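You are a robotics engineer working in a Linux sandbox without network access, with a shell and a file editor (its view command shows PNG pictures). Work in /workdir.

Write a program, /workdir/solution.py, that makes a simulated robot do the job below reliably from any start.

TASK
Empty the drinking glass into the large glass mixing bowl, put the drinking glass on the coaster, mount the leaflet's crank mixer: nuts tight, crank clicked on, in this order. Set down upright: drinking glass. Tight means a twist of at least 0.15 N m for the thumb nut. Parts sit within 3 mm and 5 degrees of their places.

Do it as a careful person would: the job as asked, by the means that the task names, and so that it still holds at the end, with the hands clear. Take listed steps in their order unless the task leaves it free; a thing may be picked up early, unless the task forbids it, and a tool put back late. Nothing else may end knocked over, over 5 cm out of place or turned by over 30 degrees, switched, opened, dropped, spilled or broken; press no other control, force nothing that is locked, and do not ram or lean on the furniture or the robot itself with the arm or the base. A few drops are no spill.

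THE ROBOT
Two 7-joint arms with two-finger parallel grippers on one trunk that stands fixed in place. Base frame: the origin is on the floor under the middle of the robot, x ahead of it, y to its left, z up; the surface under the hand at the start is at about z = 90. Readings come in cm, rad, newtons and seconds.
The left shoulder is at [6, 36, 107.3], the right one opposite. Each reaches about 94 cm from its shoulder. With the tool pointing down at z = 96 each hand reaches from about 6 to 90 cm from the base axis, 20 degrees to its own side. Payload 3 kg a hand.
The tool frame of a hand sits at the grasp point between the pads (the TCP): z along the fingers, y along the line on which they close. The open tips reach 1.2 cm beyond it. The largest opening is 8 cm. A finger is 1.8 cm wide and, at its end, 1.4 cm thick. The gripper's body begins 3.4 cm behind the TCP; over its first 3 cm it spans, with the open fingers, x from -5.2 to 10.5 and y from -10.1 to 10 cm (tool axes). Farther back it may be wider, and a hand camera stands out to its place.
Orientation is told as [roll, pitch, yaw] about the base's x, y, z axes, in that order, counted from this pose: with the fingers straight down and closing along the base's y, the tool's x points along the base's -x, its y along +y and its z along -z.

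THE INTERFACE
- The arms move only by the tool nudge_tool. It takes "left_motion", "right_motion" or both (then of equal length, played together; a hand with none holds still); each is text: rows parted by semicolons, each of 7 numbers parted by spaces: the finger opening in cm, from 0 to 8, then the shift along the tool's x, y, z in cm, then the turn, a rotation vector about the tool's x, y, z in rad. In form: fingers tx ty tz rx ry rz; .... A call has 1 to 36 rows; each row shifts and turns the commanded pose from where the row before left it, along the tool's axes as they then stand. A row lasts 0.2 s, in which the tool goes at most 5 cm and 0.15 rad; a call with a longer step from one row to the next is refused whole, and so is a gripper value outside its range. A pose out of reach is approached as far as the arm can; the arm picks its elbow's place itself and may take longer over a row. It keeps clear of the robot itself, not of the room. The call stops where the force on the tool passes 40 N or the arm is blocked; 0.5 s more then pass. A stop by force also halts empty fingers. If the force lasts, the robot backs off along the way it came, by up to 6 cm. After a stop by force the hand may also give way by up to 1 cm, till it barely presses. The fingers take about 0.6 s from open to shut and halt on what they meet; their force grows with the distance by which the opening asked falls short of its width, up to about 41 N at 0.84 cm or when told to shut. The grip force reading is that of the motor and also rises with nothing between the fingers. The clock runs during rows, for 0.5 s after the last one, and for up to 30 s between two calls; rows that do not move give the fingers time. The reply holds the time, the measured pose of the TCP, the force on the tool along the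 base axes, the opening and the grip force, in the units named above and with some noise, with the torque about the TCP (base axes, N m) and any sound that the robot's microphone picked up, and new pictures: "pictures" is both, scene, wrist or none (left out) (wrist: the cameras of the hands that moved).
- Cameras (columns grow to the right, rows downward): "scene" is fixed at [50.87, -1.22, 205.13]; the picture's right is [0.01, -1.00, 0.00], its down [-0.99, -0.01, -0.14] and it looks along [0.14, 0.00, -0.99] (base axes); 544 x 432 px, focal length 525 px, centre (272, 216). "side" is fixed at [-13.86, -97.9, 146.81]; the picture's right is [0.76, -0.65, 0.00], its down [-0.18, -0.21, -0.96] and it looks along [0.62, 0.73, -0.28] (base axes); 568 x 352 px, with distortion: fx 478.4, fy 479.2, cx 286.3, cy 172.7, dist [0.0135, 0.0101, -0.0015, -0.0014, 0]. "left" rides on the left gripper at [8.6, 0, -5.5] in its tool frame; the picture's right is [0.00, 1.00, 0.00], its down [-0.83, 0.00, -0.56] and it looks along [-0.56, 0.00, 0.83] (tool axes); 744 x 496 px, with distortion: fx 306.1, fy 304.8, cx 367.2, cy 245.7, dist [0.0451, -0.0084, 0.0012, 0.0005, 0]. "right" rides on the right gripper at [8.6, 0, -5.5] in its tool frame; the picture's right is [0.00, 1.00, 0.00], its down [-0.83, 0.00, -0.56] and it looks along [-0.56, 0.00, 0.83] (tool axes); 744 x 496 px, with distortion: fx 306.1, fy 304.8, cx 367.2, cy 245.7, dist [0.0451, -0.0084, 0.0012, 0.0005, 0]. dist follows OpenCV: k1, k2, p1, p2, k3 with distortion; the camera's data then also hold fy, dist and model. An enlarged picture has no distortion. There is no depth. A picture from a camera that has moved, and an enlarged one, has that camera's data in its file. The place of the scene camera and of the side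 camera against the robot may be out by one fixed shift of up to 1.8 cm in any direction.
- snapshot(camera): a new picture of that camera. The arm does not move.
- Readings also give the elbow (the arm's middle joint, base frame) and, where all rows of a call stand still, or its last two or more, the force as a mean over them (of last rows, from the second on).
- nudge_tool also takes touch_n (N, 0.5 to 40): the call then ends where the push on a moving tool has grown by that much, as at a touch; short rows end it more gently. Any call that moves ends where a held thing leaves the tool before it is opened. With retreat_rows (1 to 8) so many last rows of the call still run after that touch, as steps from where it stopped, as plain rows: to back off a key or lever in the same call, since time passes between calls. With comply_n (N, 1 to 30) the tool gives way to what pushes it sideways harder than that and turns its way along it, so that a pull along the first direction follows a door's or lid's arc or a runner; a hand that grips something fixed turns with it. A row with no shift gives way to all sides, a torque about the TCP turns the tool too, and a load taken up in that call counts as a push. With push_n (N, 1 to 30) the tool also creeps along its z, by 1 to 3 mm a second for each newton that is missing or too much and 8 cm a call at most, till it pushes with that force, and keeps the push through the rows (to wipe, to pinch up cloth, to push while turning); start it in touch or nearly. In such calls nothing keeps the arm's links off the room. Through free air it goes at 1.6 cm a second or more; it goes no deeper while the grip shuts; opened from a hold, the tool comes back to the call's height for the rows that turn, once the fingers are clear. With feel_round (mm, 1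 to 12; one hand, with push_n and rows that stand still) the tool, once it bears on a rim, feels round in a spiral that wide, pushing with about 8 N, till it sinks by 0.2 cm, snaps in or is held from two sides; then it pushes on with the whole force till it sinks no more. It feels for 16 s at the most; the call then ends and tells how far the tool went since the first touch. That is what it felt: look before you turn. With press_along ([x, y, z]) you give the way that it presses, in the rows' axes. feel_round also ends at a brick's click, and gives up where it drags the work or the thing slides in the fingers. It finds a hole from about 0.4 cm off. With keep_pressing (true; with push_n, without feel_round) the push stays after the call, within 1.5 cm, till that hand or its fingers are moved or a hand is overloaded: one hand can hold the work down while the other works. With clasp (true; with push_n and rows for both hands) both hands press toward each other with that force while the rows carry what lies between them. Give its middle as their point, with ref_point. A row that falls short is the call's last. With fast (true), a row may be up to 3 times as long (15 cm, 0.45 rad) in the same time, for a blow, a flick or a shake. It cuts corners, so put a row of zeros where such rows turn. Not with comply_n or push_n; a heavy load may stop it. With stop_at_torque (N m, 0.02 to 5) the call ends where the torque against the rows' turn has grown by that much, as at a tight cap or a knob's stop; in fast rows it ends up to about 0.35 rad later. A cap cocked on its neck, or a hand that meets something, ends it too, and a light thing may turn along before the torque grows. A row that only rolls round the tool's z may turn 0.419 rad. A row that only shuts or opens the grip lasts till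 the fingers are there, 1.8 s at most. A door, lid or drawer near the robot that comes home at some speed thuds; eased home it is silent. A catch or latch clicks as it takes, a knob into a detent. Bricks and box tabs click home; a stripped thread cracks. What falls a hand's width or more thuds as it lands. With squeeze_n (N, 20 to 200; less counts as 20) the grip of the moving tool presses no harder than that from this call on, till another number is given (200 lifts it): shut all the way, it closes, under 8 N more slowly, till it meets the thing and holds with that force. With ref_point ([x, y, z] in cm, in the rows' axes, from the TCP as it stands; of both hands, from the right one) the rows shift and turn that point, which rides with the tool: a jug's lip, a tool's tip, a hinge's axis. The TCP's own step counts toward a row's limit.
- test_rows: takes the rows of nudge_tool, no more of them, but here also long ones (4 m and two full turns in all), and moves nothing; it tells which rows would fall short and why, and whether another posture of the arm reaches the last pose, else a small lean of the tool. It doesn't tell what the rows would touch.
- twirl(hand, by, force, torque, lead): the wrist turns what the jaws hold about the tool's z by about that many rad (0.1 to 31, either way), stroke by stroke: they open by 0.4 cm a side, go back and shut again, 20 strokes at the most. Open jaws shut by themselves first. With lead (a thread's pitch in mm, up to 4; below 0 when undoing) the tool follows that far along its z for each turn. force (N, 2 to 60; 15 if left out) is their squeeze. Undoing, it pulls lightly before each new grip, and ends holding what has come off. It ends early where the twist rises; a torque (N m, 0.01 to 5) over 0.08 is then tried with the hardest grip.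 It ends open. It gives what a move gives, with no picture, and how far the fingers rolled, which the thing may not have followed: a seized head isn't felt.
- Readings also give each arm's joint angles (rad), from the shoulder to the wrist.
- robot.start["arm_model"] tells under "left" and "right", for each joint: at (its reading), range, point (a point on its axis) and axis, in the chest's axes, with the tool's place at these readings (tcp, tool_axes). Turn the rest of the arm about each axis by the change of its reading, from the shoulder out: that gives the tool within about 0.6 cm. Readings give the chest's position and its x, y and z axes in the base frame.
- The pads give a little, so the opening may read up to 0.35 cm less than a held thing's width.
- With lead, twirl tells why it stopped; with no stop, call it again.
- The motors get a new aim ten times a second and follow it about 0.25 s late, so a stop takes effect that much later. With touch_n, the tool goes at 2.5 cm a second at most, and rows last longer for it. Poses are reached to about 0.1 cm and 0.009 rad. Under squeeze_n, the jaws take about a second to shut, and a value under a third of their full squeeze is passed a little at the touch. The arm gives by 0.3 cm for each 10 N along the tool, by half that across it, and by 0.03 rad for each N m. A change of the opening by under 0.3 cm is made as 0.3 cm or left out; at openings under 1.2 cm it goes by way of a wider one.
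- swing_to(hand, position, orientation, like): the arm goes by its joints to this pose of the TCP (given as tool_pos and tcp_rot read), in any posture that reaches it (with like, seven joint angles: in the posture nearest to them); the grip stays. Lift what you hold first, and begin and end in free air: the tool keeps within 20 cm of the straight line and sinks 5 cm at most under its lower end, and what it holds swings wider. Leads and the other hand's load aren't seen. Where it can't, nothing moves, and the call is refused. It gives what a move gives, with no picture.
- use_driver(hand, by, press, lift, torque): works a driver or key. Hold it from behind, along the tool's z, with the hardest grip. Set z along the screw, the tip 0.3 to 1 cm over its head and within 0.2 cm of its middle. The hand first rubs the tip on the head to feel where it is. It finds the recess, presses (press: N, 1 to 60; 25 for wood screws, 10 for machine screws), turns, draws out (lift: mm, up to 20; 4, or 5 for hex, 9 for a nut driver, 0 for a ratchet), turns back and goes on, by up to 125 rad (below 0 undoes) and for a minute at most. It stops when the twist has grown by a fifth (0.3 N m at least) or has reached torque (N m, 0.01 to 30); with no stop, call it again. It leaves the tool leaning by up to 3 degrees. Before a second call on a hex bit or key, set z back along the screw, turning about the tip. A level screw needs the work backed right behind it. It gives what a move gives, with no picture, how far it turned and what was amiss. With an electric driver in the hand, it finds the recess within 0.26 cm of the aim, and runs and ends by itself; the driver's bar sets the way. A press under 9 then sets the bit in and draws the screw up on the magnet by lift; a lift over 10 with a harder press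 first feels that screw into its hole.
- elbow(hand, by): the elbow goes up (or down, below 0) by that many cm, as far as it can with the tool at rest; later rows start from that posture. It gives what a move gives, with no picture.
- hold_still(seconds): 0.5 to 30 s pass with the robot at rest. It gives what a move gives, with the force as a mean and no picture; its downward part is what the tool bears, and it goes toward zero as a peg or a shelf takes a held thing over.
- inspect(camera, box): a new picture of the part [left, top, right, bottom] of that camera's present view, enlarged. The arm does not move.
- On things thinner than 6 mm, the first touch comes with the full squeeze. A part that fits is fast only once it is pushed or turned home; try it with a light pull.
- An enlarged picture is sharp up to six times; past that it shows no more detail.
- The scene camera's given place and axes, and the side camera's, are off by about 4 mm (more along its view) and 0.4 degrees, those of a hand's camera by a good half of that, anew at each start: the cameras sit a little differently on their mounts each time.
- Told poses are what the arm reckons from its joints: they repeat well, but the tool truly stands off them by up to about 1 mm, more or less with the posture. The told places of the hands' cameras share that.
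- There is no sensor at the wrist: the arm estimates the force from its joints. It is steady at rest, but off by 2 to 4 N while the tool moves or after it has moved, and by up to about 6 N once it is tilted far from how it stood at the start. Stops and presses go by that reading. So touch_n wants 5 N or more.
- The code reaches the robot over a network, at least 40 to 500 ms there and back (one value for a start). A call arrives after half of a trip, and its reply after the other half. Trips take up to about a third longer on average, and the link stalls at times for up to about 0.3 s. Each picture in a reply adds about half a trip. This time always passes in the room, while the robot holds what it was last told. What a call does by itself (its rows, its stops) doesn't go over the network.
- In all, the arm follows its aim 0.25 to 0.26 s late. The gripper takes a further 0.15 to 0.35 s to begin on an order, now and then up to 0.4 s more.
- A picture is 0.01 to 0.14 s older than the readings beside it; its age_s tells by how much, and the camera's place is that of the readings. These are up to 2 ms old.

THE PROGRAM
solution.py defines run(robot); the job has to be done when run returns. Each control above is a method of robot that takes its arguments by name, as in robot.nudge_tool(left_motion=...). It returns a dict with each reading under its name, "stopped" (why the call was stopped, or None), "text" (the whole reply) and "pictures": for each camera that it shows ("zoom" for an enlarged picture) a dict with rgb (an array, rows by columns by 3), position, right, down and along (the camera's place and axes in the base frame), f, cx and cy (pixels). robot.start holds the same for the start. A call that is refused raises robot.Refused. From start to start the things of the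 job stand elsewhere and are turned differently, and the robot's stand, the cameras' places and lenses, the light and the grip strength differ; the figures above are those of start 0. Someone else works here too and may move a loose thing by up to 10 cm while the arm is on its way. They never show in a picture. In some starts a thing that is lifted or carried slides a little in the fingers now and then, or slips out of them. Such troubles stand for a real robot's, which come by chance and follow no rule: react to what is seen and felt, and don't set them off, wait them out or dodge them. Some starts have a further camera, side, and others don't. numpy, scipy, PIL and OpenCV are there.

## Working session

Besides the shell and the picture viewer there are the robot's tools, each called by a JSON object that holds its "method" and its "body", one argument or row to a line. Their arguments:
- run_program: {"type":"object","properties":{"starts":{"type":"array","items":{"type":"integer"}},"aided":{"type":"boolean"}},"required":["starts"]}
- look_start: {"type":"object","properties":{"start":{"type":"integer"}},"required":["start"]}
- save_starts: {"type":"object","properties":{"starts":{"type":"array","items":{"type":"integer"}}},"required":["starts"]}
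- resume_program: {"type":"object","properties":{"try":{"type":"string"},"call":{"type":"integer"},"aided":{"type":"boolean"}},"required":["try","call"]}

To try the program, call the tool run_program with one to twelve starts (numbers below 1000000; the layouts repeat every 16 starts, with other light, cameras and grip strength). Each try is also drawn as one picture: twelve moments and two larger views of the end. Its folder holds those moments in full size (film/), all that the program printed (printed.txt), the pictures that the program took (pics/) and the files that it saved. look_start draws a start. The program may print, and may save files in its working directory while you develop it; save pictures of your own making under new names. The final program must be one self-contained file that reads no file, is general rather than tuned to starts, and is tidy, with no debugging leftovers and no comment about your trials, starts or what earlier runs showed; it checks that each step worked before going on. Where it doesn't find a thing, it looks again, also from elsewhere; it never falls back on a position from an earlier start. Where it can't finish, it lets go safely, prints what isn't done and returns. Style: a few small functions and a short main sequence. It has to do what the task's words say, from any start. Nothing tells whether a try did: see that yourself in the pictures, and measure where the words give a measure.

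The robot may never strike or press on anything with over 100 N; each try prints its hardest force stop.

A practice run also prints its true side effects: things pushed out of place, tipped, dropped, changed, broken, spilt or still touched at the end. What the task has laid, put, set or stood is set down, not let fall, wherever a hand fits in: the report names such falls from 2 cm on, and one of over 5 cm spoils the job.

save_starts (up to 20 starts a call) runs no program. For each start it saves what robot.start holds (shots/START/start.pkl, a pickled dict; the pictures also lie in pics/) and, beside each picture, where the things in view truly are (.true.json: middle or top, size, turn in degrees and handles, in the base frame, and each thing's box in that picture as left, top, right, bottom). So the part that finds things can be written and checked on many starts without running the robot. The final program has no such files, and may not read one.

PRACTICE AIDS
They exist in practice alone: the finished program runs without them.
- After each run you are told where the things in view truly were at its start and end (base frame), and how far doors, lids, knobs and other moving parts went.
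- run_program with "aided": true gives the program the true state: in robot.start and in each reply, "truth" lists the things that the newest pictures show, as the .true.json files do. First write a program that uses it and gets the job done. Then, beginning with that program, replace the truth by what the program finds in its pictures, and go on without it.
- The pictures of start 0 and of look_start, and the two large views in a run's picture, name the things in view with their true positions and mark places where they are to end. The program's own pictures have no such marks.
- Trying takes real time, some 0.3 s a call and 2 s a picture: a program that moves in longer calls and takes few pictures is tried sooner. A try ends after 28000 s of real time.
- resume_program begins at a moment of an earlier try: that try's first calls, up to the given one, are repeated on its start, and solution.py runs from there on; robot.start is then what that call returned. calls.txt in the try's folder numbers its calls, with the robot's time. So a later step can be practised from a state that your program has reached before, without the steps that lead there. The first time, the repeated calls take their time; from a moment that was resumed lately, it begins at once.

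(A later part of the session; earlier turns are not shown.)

{"method": "run_program", "body": {
  "starts": [108,109,110,111,112,113,114,115,116,117]
}}

```text
start 108: the program ran to its end; ended at 843 s after 521 calls; force stops 0; side effects: none; picture: runs/034_start108/film.png
truly, at the start (base frame, cm): drinking glass middle [69.5, -13.2, 95.4], turned 164.0 degrees; large glass mixing bowl middle [65.0, 5.0, 95.2], turned -90.0 degrees; coaster top [69.0, -29.1, 90.5], turned -107.0 degrees; mixer bridge middle [59.0, 36.5, 93.3], turned 0.0 degrees; beater middle [68.9, 24.8, 97.4], turned -90.0 degrees; beater middle [75.7, 24.8, 97.4], turned -90.0 degrees; gearbox middle [56.0, 22.7, 93.1], turned -162.0 degrees; thumb nut middle [48.7, -16.0, 91.6], turned -90.0 degrees; thumb nut middle [47.4, -24.4, 91.6], turned 55.0 degrees; crank middle [54.7, -20.6, 92.0], turned 174.0 degrees
truly, at the end (base frame, cm): drinking glass middle [69.0, -29.2, 96.0], turned -45.0 degrees; large glass mixing bowl middle [65.0, 5.0, 95.2], turned -90.0 degrees; coaster top [69.0, -29.1, 90.5], turned -107.0 degrees; mixer bridge middle [64.9, 5.1, 101.6], turned -90.0 degrees; beater middle [65.0, 7.3, 97.5], turned -91.0 degrees; beater middle [64.9, 2.8, 97.5], turned -91.0 degrees; gearbox middle [64.9, 5.0, 104.3], turned -90.0 degrees; thumb nut middle [64.9, -3.1, 103.2], turned -131.0 degrees; thumb nut middle [64.9, 13.3, 103.2], turned 20.0 degrees; crank middle [64.9, 7.9, 107.7], turned 90.0 degrees; glass flour bowl middle [59.0, -41.5, 94.5], turned -70.0 degrees; balloon whisk middle [62.8, 47.5, 92.2], turned 4.0 degrees; kitchen scale tare button middle [49.4, 67.5, 91.9], slid to -0.0 (shut 0.0, open 0.2)
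truly, parts that move: kitchen scale tare button slides from 0 (shut) to 2 (open) mm: -0 at the start, -0 to -0 on the way, -0 at the end

start 109: the program ran to its end; ended at 1008 s after 566 calls; force stops 0; side effects: none; picture: runs/034_start109/film.png
truly, at the start (base frame, cm): drinking glass middle [70.7, -19.3, 95.4], turned -91.0 degrees; large glass mixing bowl middle [50.3, 0.1, 95.2], turned -86.0 degrees; coaster top [70.4, -31.5, 90.5], turned -117.0 degrees; mixer bridge middle [51.9, 23.6, 92.9], turned 11.0 degrees; beater middle [74.3, 17.8, 92.4], turned -159.0 degrees; beater middle [69.5, 33.0, 92.4], turned 114.0 degrees; gearbox middle [72.1, -2.7, 92.3], turned -54.0 degrees; thumb nut middle [49.8, -19.9, 91.6], turned -91.0 degrees; thumb nut middle [49.7, -26.9, 91.6], turned -91.0 degrees; crank middle [56.2, -23.5, 93.1], turned -91.0 degrees; crank board middle [53.2, -23.4, 90.8], turned -91.0 degrees; glass flour bowl middle [59.0, -46.5, 94.5], turned -70.0 degrees
truly, at the end (base frame, cm): drinking glass middle [70.4, -31.6, 96.0], turned 90.0 degrees; large glass mixing bowl middle [50.3, 0.1, 95.2], turned -86.0 degrees; coaster top [70.5, -31.5, 90.5], turned -116.0 degrees; mixer bridge middle [50.2, 0.1, 101.6], turned 90.0 degrees; beater middle [50.2, 2.4, 97.5], turned 155.0 degrees; beater middle [50.1, -2.1, 97.5], turned 65.0 degrees; gearbox middle [50.3, 0.1, 104.3], turned -90.0 degrees; thumb nut middle [50.1, -8.1, 103.2], turned -124.0 degrees; thumb nut middle [50.2, 8.3, 103.2], turned -123.0 degrees; crank middle [50.3, -2.7, 107.7], turned -90.0 degrees; glass flour bowl middle [59.0, -46.5, 94.5], turned -70.0 degrees; balloon whisk middle [62.8, 42.5, 92.2], turned 4.0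 degrees; kitchen scale tare button middle [49.4, 62.5, 91.9], slid to -0.0 (shut 0.0, open 0.2); tablespoon middle [59.0, 51.0, 90.9], turned -2.0 degrees; crank board middle [53.2, -23.4, 90.8], turned -91.0 degrees
truly, parts that move: kitchen scale tare button slides from 0 (shut) to 2 (open) mm: -0 at the start, -0 to -0 on the way, -0 at the end
the beater is not where it was

start 110: the program ran to its end; ended at 940 s after 543 calls; force stops 0; side effects: none; picture: runs/034_start110/film.png
truly, at the start (base frame, cm): drinking glass middle [76.9, -12.6, 95.4], turned -94.0 degrees; large glass mixing bowl middle [65.0, 5.0, 95.2], turned -90.0 degrees; coaster top [75.5, -24.5, 90.5], turned -106.0 degrees; mixer bridge middle [59.0, 36.5, 93.3], turned 0.0 degrees; beater middle [68.9, 24.8, 97.4], turned -90.0 degrees; beater middle [75.7, 24.8, 97.4], turned -90.0 degrees; gearbox middle [55.9, 26.0, 93.1], turned 0.0 degrees; thumb nut middle [49.9, -17.6, 91.6], turned 10.0 degrees; thumb nut middle [56.4, -21.3, 91.6], turned -24.0 degrees; crank middle [57.1, -14.6, 91.9], turned -163.0 degrees; crank board middle [53.5, -19.4, 90.8], turned -89.0 degrees; glass flour bowl middle [59.0, -41.5, 94.5], turned -70.0 degrees
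truly, at the end (base frame, cm): drinking glass middle [75.5, -24.4, 96.0], turned 71.0 degrees; large glass mixing bowl middle [65.0, 5.0, 95.2], turned -90.0 degrees; coaster top [75.6, -24.5, 90.5], turned -106.0 degrees; mixer bridge middle [65.0, 5.0, 101.6], turned 90.0 degrees; beater middle [65.1, 7.1, 97.5], turned -98.0 degrees; beater middle [65.0, 2.7, 97.5], turned -90.0 degrees; gearbox middle [65.1, 4.9, 104.3], turned 90.0 degrees; thumb nut middle [65.0, 13.2, 103.2], turned -29.0 degrees; thumb nut middle [65.1, -3.2, 103.2], turned -48.0 degrees; crank middle [65.0, 7.8, 107.7], turned 91.0 degrees; glass flour bowl middle [59.0, -41.5, 94.5], turned -70.0 degrees; balloon whisk middle [62.8, 47.5, 92.2], turned 4.0 degrees; kitchen scale tare button middle [49.4, 67.5, 91.9], slid to -0.0 (shut 0.0, open 0.2)
truly, parts that move: kitchen scale tare button slides from 0 (shut) to 2 (open) mm: -0 at the start, -0 to -0 on the way, -0 at the end
the crank cannot be taken as planned

start 111: the program ran to its end; ended at 881 s after 496 calls; force stops 0; side effects: none; picture: runs/034_start111/film.png
truly, at the start (base frame, cm): drinking glass middle [68.5, -18.2, 95.4], turned -86.0 degrees; large glass mixing bowl middle [65.0, 0.0, 95.2], turned -90.0 degrees; coaster top [70.0, -33.0, 90.5], turned -64.0 degrees; mixer bridge middle [59.0, 31.5, 93.3], turned 0.0 degrees; beater middle [79.1, 28.9, 92.0], turned 47.0 degrees; beater middle [46.9, 9.9, 91.6], turned -40.0 degrees; gearbox middle [55.9, 21.0, 93.1], turned 0.0 degrees; thumb nut middle [48.1, -21.0, 91.6], turned -86.0 degrees; thumb nut middle [50.8, -25.1, 91.6], turned 110.0 degrees; crank middle [54.9, -24.0, 93.1], turned -86.0 degrees; crank board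 middle [51.9, -24.2, 90.8], turned -86.0 degrees; glass flour bowl middle [59.0, -46.5, 94.5], turned -70.0 degrees
truly, at the end (base frame, cm): drinking glass middle [70.2, -33.1, 96.0], turned 78.0 degrees; large glass mixing bowl middle [65.0, 0.0, 95.2], turned -90.0 degrees; coaster top [70.1, -33.0, 90.5], turned -64.0 degrees; mixer bridge middle [65.1, 0.1, 101.6], turned 90.0 degrees; beater middle [65.2, -2.1, 97.5], turned 33.0 degrees; beater middle [65.1, 2.2, 97.5], turned 60.0 degrees; gearbox middle [65.1, 0.1, 104.3], turned 90.0 degrees; thumb nut middle [65.1, -8.1, 103.2], turned -117.0 degrees; thumb nut middle [65.1, 8.3, 103.2], turned 64.0 degrees; crank middle [65.1, -2.8, 107.7], turned -90.0 degrees; glass flour bowl middle [59.0, -46.5, 94.5], turned -70.0 degrees; balloon whisk middle [62.8, 42.5, 92.2], turned 4.0 degrees; kitchen scale tare button middle [49.4, 62.5, 91.9], slid to -0.0 (shut 0.0, open 0.2); crank board middle [51.9, -24.2, 90.8], turned -86.0 degrees; tablespoon middle [59.0, 51.0, 90.9], turned -2.0 degrees
truly, parts that move: kitchen scale tare button slides from 0 (shut) to 2 (open) mm: -0 at the start, -0 to -0 on the way, -0 at the end

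start 112: the program ran to its end; ended at 1186 s after 631 calls; force stops 0; side effects: none; picture: runs/034_start112/film.png
truly, at the start (base frame, cm): drinking glass middle [75.4, -22.1, 95.4], turned -91.0 degrees; large glass mixing bowl middle [75.0, -5.0, 95.2], turned -90.0 degrees; coaster top [82.5, -35.5, 90.5], turned -105.0 degrees; mixer bridge middle [69.0, 26.5, 93.3], turned 0.0 degrees; beater middle [74.0, 8.8, 92.0], turned 107.0 degrees; beater middle [88.8, 24.3, 92.0], turned -138.0 degrees; gearbox middle [60.6, 17.1, 93.1], turned 169.0 degrees; thumb nut middle [59.1, -25.4, 91.6], turned -87.0 degrees; thumb nut middle [61.1, -30.3, 91.6], turned 165.0 degrees; crank middle [66.2, -25.8, 92.0], turned -70.0 degrees
truly, at the end (base frame, cm): drinking glass middle [82.6, -35.4, 96.0], turned -16.0 degrees; large glass mixing bowl middle [75.0, -5.0, 95.2], turned -90.0 degrees; coaster top [82.5, -35.5, 90.5], turned -105.0 degrees; mixer bridge middle [74.9, -5.1, 101.6], turned -90.0 degrees; beater middle [74.9, -2.9, 97.5], turned 105.0 degrees; beater middle [75.0, -7.3, 97.5], turned 119.0 degrees; gearbox middle [75.0, -5.1, 104.3], turned 90.0 degrees; thumb nut middle [74.9, 3.1, 103.2], turned -125.0 degrees; thumb nut middle [74.9, -13.3, 103.2], turned 121.0 degrees; crank middle [75.0, -7.9, 107.7], turned -90.0 degrees
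truly, parts that move: kitchen scale tare button slides from 0 (shut) to 2 (open) mm: -0 at the start, -0 to -0 on the way, -0 at the end
the beater cannot be taken as planned
the beater is not where it was

start 113: the program ran to its end; ended at 1059 s after 637 calls; force stops 0; side effects: none; picture: runs/034_start113/film.png
truly, at the start (base frame, cm): drinking glass middle [66.4, -2.8, 95.4], turned -90.0 degrees; large glass mixing bowl middle [59.0, 15.2, 95.2], turned -92.0 degrees; coaster top [69.9, -18.3, 90.5], turned -117.0 degrees; mixer bridge middle [59.0, 46.5, 93.3], turned 0.0 degrees; beater middle [79.4, 28.6, 91.6], turned 146.0 degrees; beater middle [75.3, 45.2, 92.4], turned -179.0 degrees; gearbox middle [55.9, 36.0, 93.1], turned 0.0 degrees; thumb nut middle [49.0, -5.7, 91.6], turned -87.0 degrees; thumb nut middle [51.1, -10.6, 91.6], turned -1.0 degrees; crank middle [55.7, -8.9, 93.1], turned -87.0 degrees; mixer board middle [62.5, 41.0, 95.6], turned -90.0 degrees
truly, at the end (base frame, cm): drinking glass middle [70.0, -18.5, 96.0], turned 75.0 degrees; large glass mixing bowl middle [59.0, 15.2, 95.2], turned -92.0 degrees; coaster top [69.9, -18.4, 90.5], turned -117.0 degrees; mixer bridge middle [59.0, 15.3, 101.6], turned -90.0 degrees; beater middle [59.0, 17.4, 97.5], turned -66.0 degrees; beater middle [59.0, 13.1, 97.5], turned 135.0 degrees; gearbox middle [59.1, 15.2, 104.3], turned -90.0 degrees; thumb nut middle [59.0, 7.1, 103.2], turned -128.0 degrees; thumb nut middle [59.0, 23.5, 103.2], turned -38.0 degrees; crank middle [59.1, 12.3, 107.7], turned -90.0 degrees; glass flour bowl middle [59.0, -31.5, 94.5], turned -70.0 degrees; balloon whisk middle [62.8, 57.5, 92.2], turned 4.0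 degrees; rubber spatula middle [58.0, -49.0, 90.6], turned 3.0 degrees; pastry brush middle [59.0, -56.5, 90.6], turned -4.0 degrees; mixer board middle [62.5, 41.0, 95.6], turned -90.0 degrees
the beater is not where it was
the beater has slipped in the hand
the fingers have no good hold on the gearbox

start 114: the program ran to its end; ended at 888 s after 527 calls; force stops 0; side effects: none; picture: runs/034_start114/film.png
truly, at the start (base frame, cm): drinking glass middle [70.6, -22.9, 95.4], turned -80.0 degrees; large glass mixing bowl middle [70.0, -5.0, 95.2], turned -90.0 degrees; coaster top [74.6, -36.8, 90.5], turned -96.0 degrees; mixer bridge middle [63.9, 26.4, 93.3], turned 0.0 degrees; beater middle [73.8, 14.6, 97.4], turned -90.0 degrees; beater middle [82.2, 21.3, 92.0], turned 79.0 degrees; gearbox middle [58.7, 13.3, 93.1], turned -169.0 degrees; thumb nut middle [53.7, -26.0, 91.6], turned -90.0 degrees; thumb nut middle [53.7, -33.0, 91.6], turned -90.0 degrees; crank middle [61.9, -34.0, 91.8], turned -170.0 degrees
truly, at the end (base frame, cm): drinking glass middle [74.8, -37.0, 96.0], turned 115.0 degrees; large glass mixing bowl middle [70.0, -5.0, 95.2], turned -90.0 degrees; coaster top [74.6, -36.8, 90.5], turned -96.0 degrees; mixer bridge middle [70.0, -4.9, 101.6], turned -90.0 degrees; beater middle [70.1, -2.7, 97.5], turned -100.0 degrees; beater middle [70.1, -7.0, 97.5], turned 79.0 degrees; gearbox middle [70.1, -4.9, 104.3], turned -90.0 degrees; thumb nut middle [70.0, 3.3, 103.2], turned -126.0 degrees; thumb nut middle [70.0, -13.1, 103.2], turned -112.0 degrees; crank middle [70.0, -2.1, 107.7], turned 90.0 degrees; kitchen scale tare button middle [54.4, 57.5, 91.9], slid to -0.0 (shut 0.0,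 open 0.2); glass flour bowl middle [64.0, -51.5, 94.5], turned -70.0 degrees; balloon whisk middle [67.8, 37.5, 92.2], turned 4.0 degrees; crank board middle [57.2, -29.5, 90.8], turned -90.0 degrees
truly, parts that move: kitchen scale tare button slides from 0 (shut) to 2 (open) mm: -0 at the start, -0 to -0 on the way, -0 at the end

start 115: the program ran to its end; ended at 1064 s after 544 calls; force stops 0; side effects: none; picture: runs/034_start115/film.png
truly, at the start (base frame, cm): drinking glass middle [78.6, -12.5, 95.4], turned -85.0 degrees; large glass mixing bowl middle [75.0, 5.0, 95.2], turned -90.0 degrees; coaster top [85.4, -27.7, 90.5], turned -102.0 degrees; mixer bridge middle [69.0, 36.5, 93.3], turned 0.0 degrees; beater middle [60.6, 1.3, 91.7], turned 19.0 degrees; beater middle [61.3, 17.1, 92.1], turned 39.0 degrees; gearbox middle [65.9, 26.0, 93.1], turned 0.0 degrees; thumb nut middle [58.0, -15.8, 91.6], turned -85.0 degrees; thumb nut middle [58.6, -22.8, 91.6], turned -85.0 degrees; crank middle [63.9, -18.1, 92.0], turned -75.0 degrees; crank board middle [61.8, -19.0, 90.8], turned -85.0 degrees; glass flour bowl middle [69.0, -41.5, 94.5], turned -70.0 degrees
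truly, at the end (base frame, cm): drinking glass middle [85.4, -27.6, 96.0], turned 125.0 degrees; large glass mixing bowl middle [75.0, 5.0, 95.2], turned -90.0 degrees; mixer bridge middle [75.0, 5.2, 101.6], turned -89.0 degrees; beater middle [75.1, 2.9, 97.5], turned 73.0 degrees; beater middle [74.9, 7.4, 97.5], turned 31.0 degrees; gearbox middle [75.0, 5.2, 104.3], turned -89.0 degrees; thumb nut middle [75.1, -3.0, 103.2], turned -119.0 degrees; thumb nut middle [74.9, 13.4, 103.2], turned -122.0 degrees; crank middle [75.1, 2.3, 107.7], turned -88.0 degrees

start 116: the program ran to its end; ended at 1097 s after 631 calls; force stops 0; side effects: none; picture: runs/034_start116/film.png
truly, at the start (base frame, cm): drinking glass middle [73.4, -3.3, 95.4], turned -83.0 degrees; large glass mixing bowl middle [70.0, 15.0, 95.2], turned -90.0 degrees; coaster top [72.5, -19.7, 90.5], turned -95.0 degrees; mixer bridge middle [65.1, 46.1, 93.3], turned -1.0 degrees; beater middle [74.9, 34.3, 97.4], turned -91.0 degrees; beater middle [81.7, 34.3, 97.4], turned -91.0 degrees; gearbox middle [61.9, 35.7, 93.1], turned -1.0 degrees; thumb nut middle [53.5, -4.8, 91.6], turned -81.0 degrees; thumb nut middle [54.6, -11.7, 91.6], turned -81.0 degrees; crank middle [60.8, -5.7, 92.0], turned -124.0 degrees; crank board middle [57.5, -7.7, 90.8], turned -81.0 degrees
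truly, at the end (base frame, cm): drinking glass middle [72.6, -19.6, 96.0], turned -172.0 degrees; large glass mixing bowl middle [70.0, 15.0, 95.2], turned -90.0 degrees; coaster top [72.5, -19.7, 90.5], turned -95.0 degrees; mixer bridge middle [69.9, 15.0, 101.6], turned -91.0 degrees; beater middle [69.8, 12.8, 97.5], turned -92.0 degrees; beater middle [70.0, 17.3, 97.5], turned -93.0 degrees; gearbox middle [70.0, 15.0, 104.3], turned -91.0 degrees; thumb nut middle [69.8, 6.8, 103.2], turned -118.0 degrees; thumb nut middle [70.1, 23.2, 103.2], turned -112.0 degrees; crank middle [70.0, 12.2, 107.7], turned -90.0 degrees; glass flour bowl middle [64.0, -31.5, 94.5], turned -70.0 degrees; balloon whisk middle [67.8, 57.5, 92.2], turned 4.0 degrees
truly, parts that move: kitchen scale tare button slides from 0 (shut) to 2 (open) mm: -0 at the start, -0 to -0 on the way, -0 at the end
the left arm fell short: stopped in row 4 (left hand): the held thing left the tool; the commanded pose is now the measured one
the left arm fell short: stopped in row 6 (left hand): the held thing left the tool; the commanded pose is now the measured one
the beater is not where it was

start 117: the program ran to its end; ended at 1915 s after 1056 calls; force stops 0; side effects: none; picture: runs/034_start117/film.png
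truly, at the start (base frame, cm): drinking glass middle [82.2, -15.8, 95.4], turned -154.0 degrees; large glass mixing bowl middle [53.2, -0.8, 95.2], turned 0.0 degrees; coaster top [79.8, -32.4, 90.5], turned -120.0 degrees; mixer bridge middle [64.0, 31.5, 93.3], turned 0.0 degrees; beater middle [77.8, 9.0, 91.7], turned 12.0 degrees; beater middle [82.6, 23.3, 92.2], turned 107.0 degrees; gearbox middle [60.9, 21.0, 93.1], turned 0.0 degrees; thumb nut middle [53.4, -19.6, 91.6], turned -92.0 degrees; thumb nut middle [53.1, -26.6, 91.6], turned -92.0 degrees; crank middle [59.0, -20.7, 92.0], turned 88.0 degrees
truly, at the end (base frame, cm): drinking glass middle [80.0, -32.1, 96.0], turned 10.0 degrees; large glass mixing bowl middle [53.2, -0.8, 95.2], turned 0.0 degrees; coaster top [79.9, -32.4, 90.5], turned -120.0 degrees; mixer bridge middle [53.1, -0.8, 101.6], turned 90.0 degrees; beater middle [53.1, 1.4, 97.5], turned 149.0 degrees; beater middle [53.2, -2.9, 97.5], turned -122.0 degrees; gearbox middle [53.1, -0.7, 104.3], turned 90.0 degrees; thumb nut middle [53.1, 7.4, 103.2], turned -123.0 degrees; thumb nut middle [53.1, -9.0, 103.2], turned -124.0 degrees; crank middle [53.1, 2.1, 107.7], turned 92.0 degrees; kitchen scale tare button middle [54.4, 62.5, 91.9], slid to -0.0 (shut 0.0, open 0.2); glass flour bowl middle [64.0, -46.5, 94.5], turned -70.0 degrees; balloon whisk middle [67.8, 42.5, 92.2], turned 4.0 degrees
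truly, parts that move: kitchen scale tare button slides from 0 (shut) to 2 (open) mm: -0 at the start, -0 to -0 on the way, -0 at the end
the beater is not where it was
the beater is not where it was
the beater is not where it was
no hand can get at the beater
the left arm fell short: stopped in row 7 (left hand): the held thing left the tool; the commanded pose is now the measured one
the hand met something on its way to the beater
the beater is not where it was
the nut does not go home
```

```bash
cd /workdir; cp solution.py /tmp/solution_034.py; rm -rf /tmp/src_034; cp -r src /tmp/src_034; cat src/[a-z]_*.py | cmp - solution.py && echo "solution.py = final build"; wc -l solution.py; grep -nE "open\(|pickle|truth|imwrite|imread|import " solution.py | cut -c1-100; for s in 108 109 110 111 112 113 114 115 116 117; do echo -n "$s not-done lines: "; grep -c "Not done" runs/034_start$s/printed.txt; done; head -c 600 runs/034_start108/truth.json
```

```text
solution.py = final build
1812 solution.py
6:from collections import namedtuple
7:from functools import lru_cache
8:from itertools import accumulate, compress, product
10:import cv2
11:import numpy as np
12:from numpy import cos, pi, radians, sin
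13:from numpy.linalg import inv, norm
14:from scipy.ndimage import map_coordinates
15:from scipy.spatial import ConvexHull, cKDTree
108 not-done lines: 0
109 not-done lines: 0
110 not-done lines: 0
111 not-done lines: 0
112 not-done lines: 0
113 not-done lines: 0
114 not-done lines: 0
115 not-done lines: 0
116 not-done lines: 0
117 not-done lines: 0head: cannot open 'runs/034_start108/truth.json' for reading: No such file or directory
```

```bash
cd /workdir; python - <<'EOF'
import cv2, numpy as np
ims=[]
for s in range(108,118):
    im=cv2.imread(f'runs/034_start{s}/film.png')[600:1000,68:572].copy()
    cv2.putText(im,str(s),(8,392),0,1,(0,255,255),2); ims.append(im)
ims+= [ims[0]*0]*2
cv2.imwrite('pics/end034.png',np.vstack([np.hstack(ims[i:i+4]) for i in range(0,12,4)]))
EOF
```

```text
(no output)
```

View /workdir/pics/end034.png

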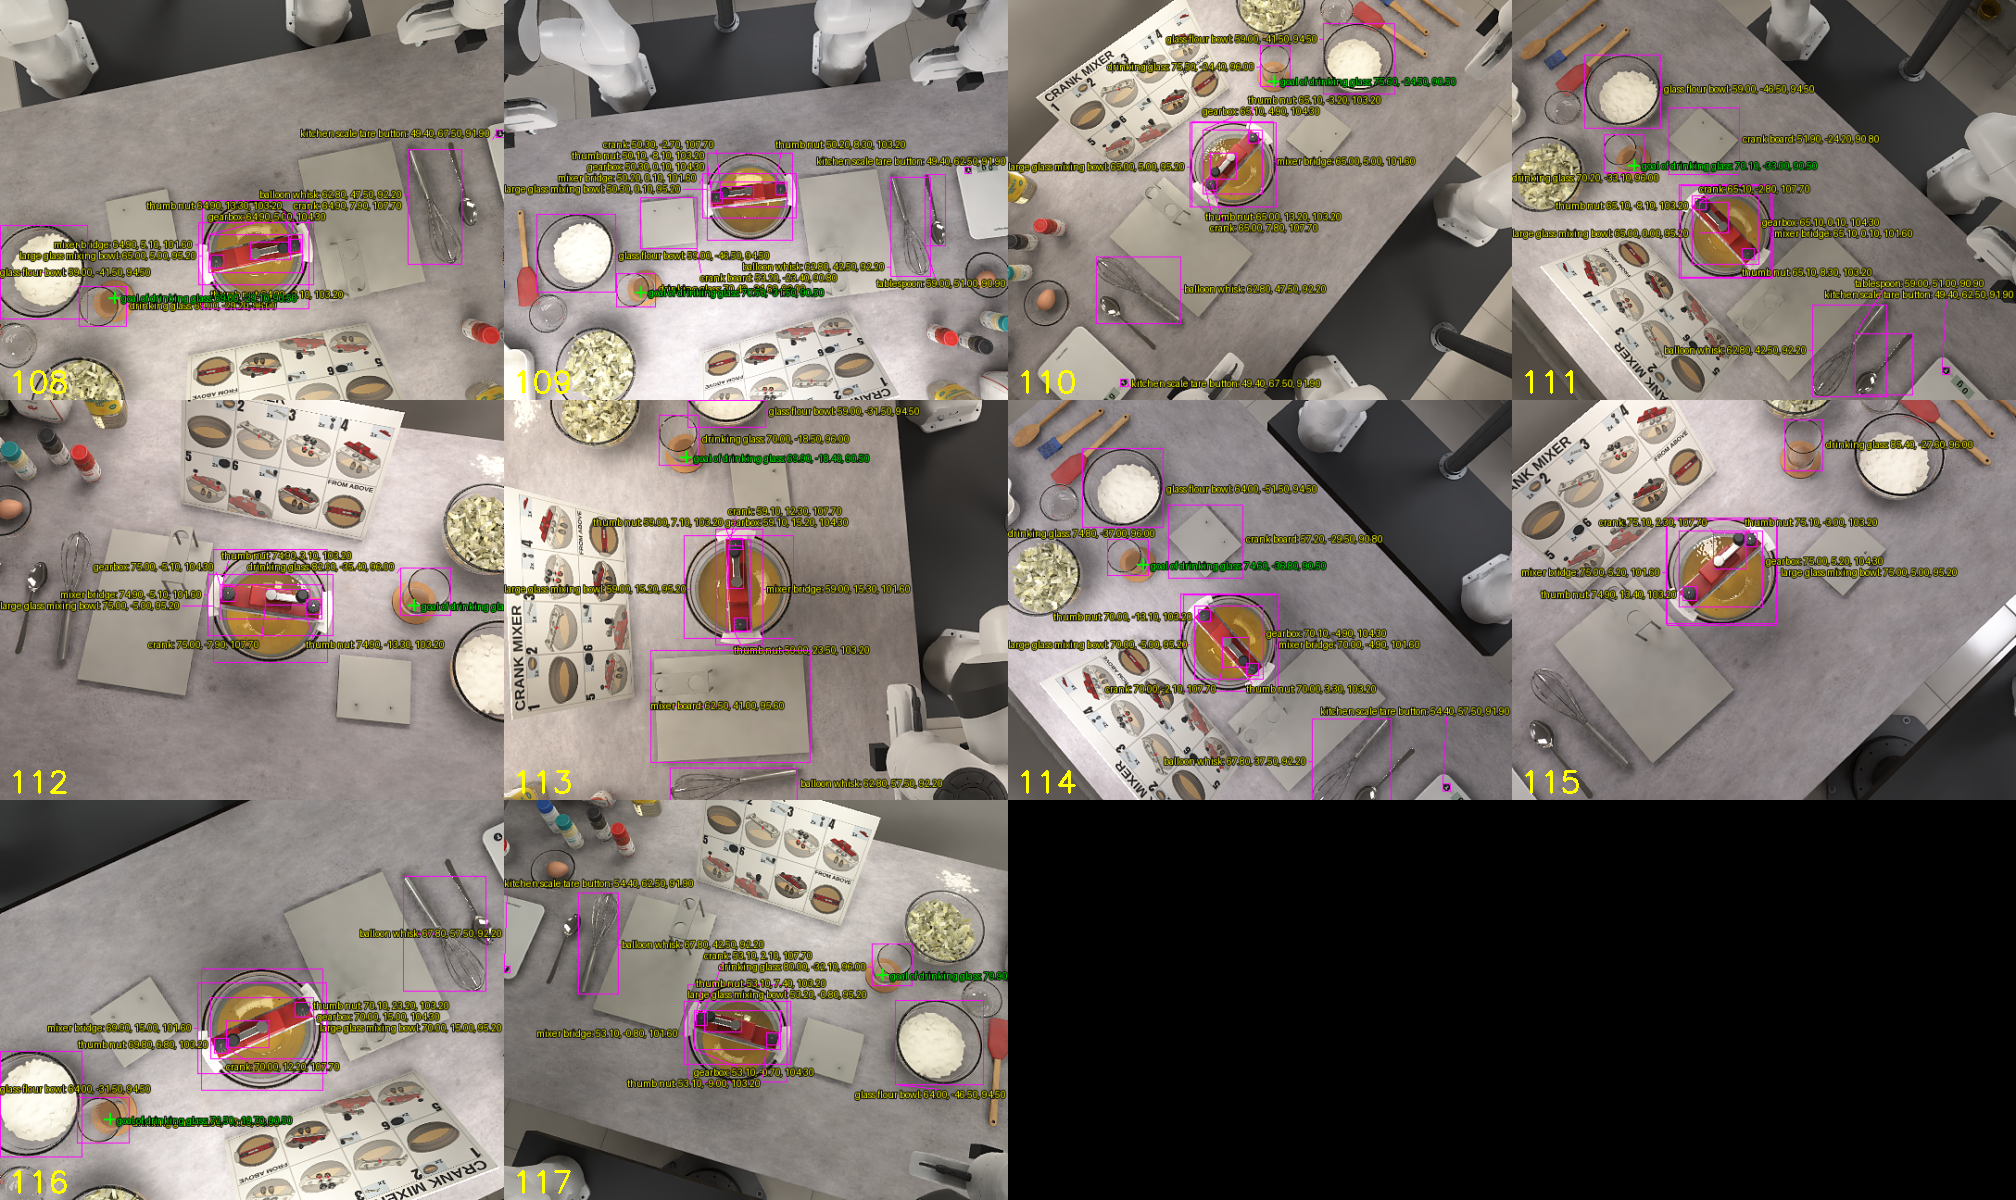

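View /workdir/runs/034_start117/film.png

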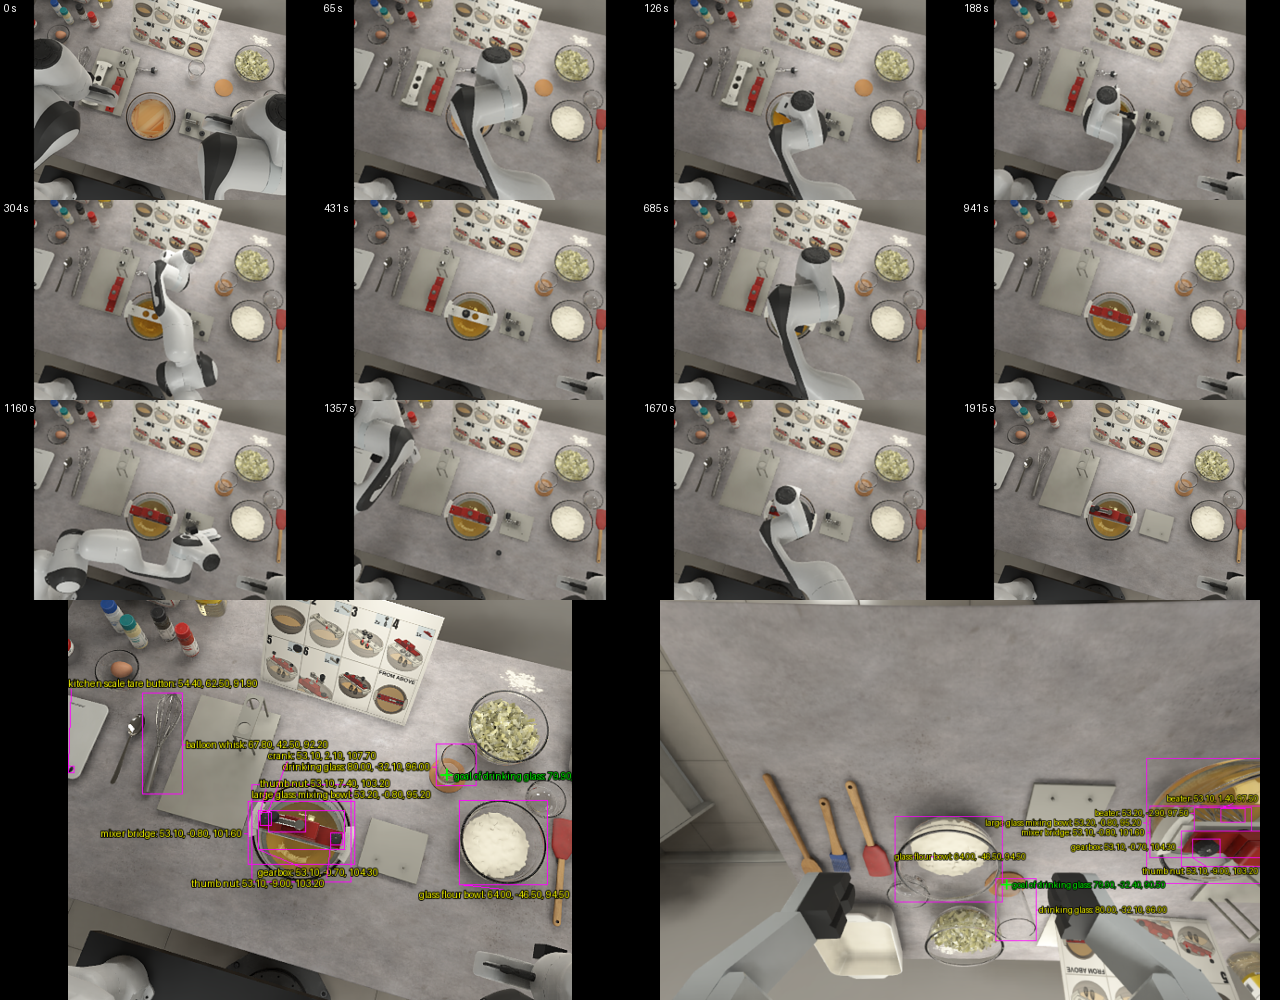

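```bash
cd /workdir && cmp solution.py /tmp/solution_034.py && echo same && python3 -m py_compile solution.py && wc -l solution.py && grep -nE "open\(|pickle|imwrite|np\.load|np\.save|truth" solution.py | head; ls -d /workdir/*/ | head -30; ls -d /workdir/*/*034* 2>/dev/null | head -20
```

```text
same
1812 solution.py
/workdir/__pycache__/
/workdir/dev/
/workdir/pics/
/workdir/runs/
/workdir/shots/
/workdir/src/
/workdir/src_019/
/workdir/src_v1/
/workdir/start0/
/workdir/pics/end034.png
/workdir/runs/034_start108
/workdir/runs/034_start109
/workdir/runs/034_start110
/workdir/runs/034_start111
/workdir/runs/034_start112
/workdir/runs/034_start113
/workdir/runs/034_start114
/workdir/runs/034_start115
/workdir/runs/034_start116
/workdir/runs/034_start117
```

```bash
cd /workdir && for f in $(find . -name printed.txt | grep 034 | sort); do echo "=== $f"; cut -c1-200 $f | head -40; done
```

```text
=== ./runs/034_start108/printed.txt
=== ./runs/034_start109/printed.txt
the beater is not where it was
=== ./runs/034_start110/printed.txt
the crank cannot be taken as planned
=== ./runs/034_start111/printed.txt
=== ./runs/034_start112/printed.txt
the beater cannot be taken as planned
the beater is not where it was
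=== ./runs/034_start113/printed.txt
the beater is not where it was
the beater has slipped in the hand
the fingers have no good hold on the gearbox
=== ./runs/034_start114/printed.txt
=== ./runs/034_start115/printed.txt
=== ./runs/034_start116/printed.txt
the left arm fell short: stopped in row 4 (left hand): the held thing left the tool; the commanded pose is now the measured one
the left arm fell short: stopped in row 6 (left hand): the held thing left the tool; the commanded pose is now the measured one
the beater is not where it was
=== ./runs/034_start117/printed.txt
the beater is not where it was
the beater is not where it was
the beater is not where it was
no hand can get at the beater
the left arm fell short: stopped in row 7 (left hand): the held thing left the tool; the commanded pose is now the measured one
the hand met something on its way to the beater
the beater is not where it was
the nut does not go home
```

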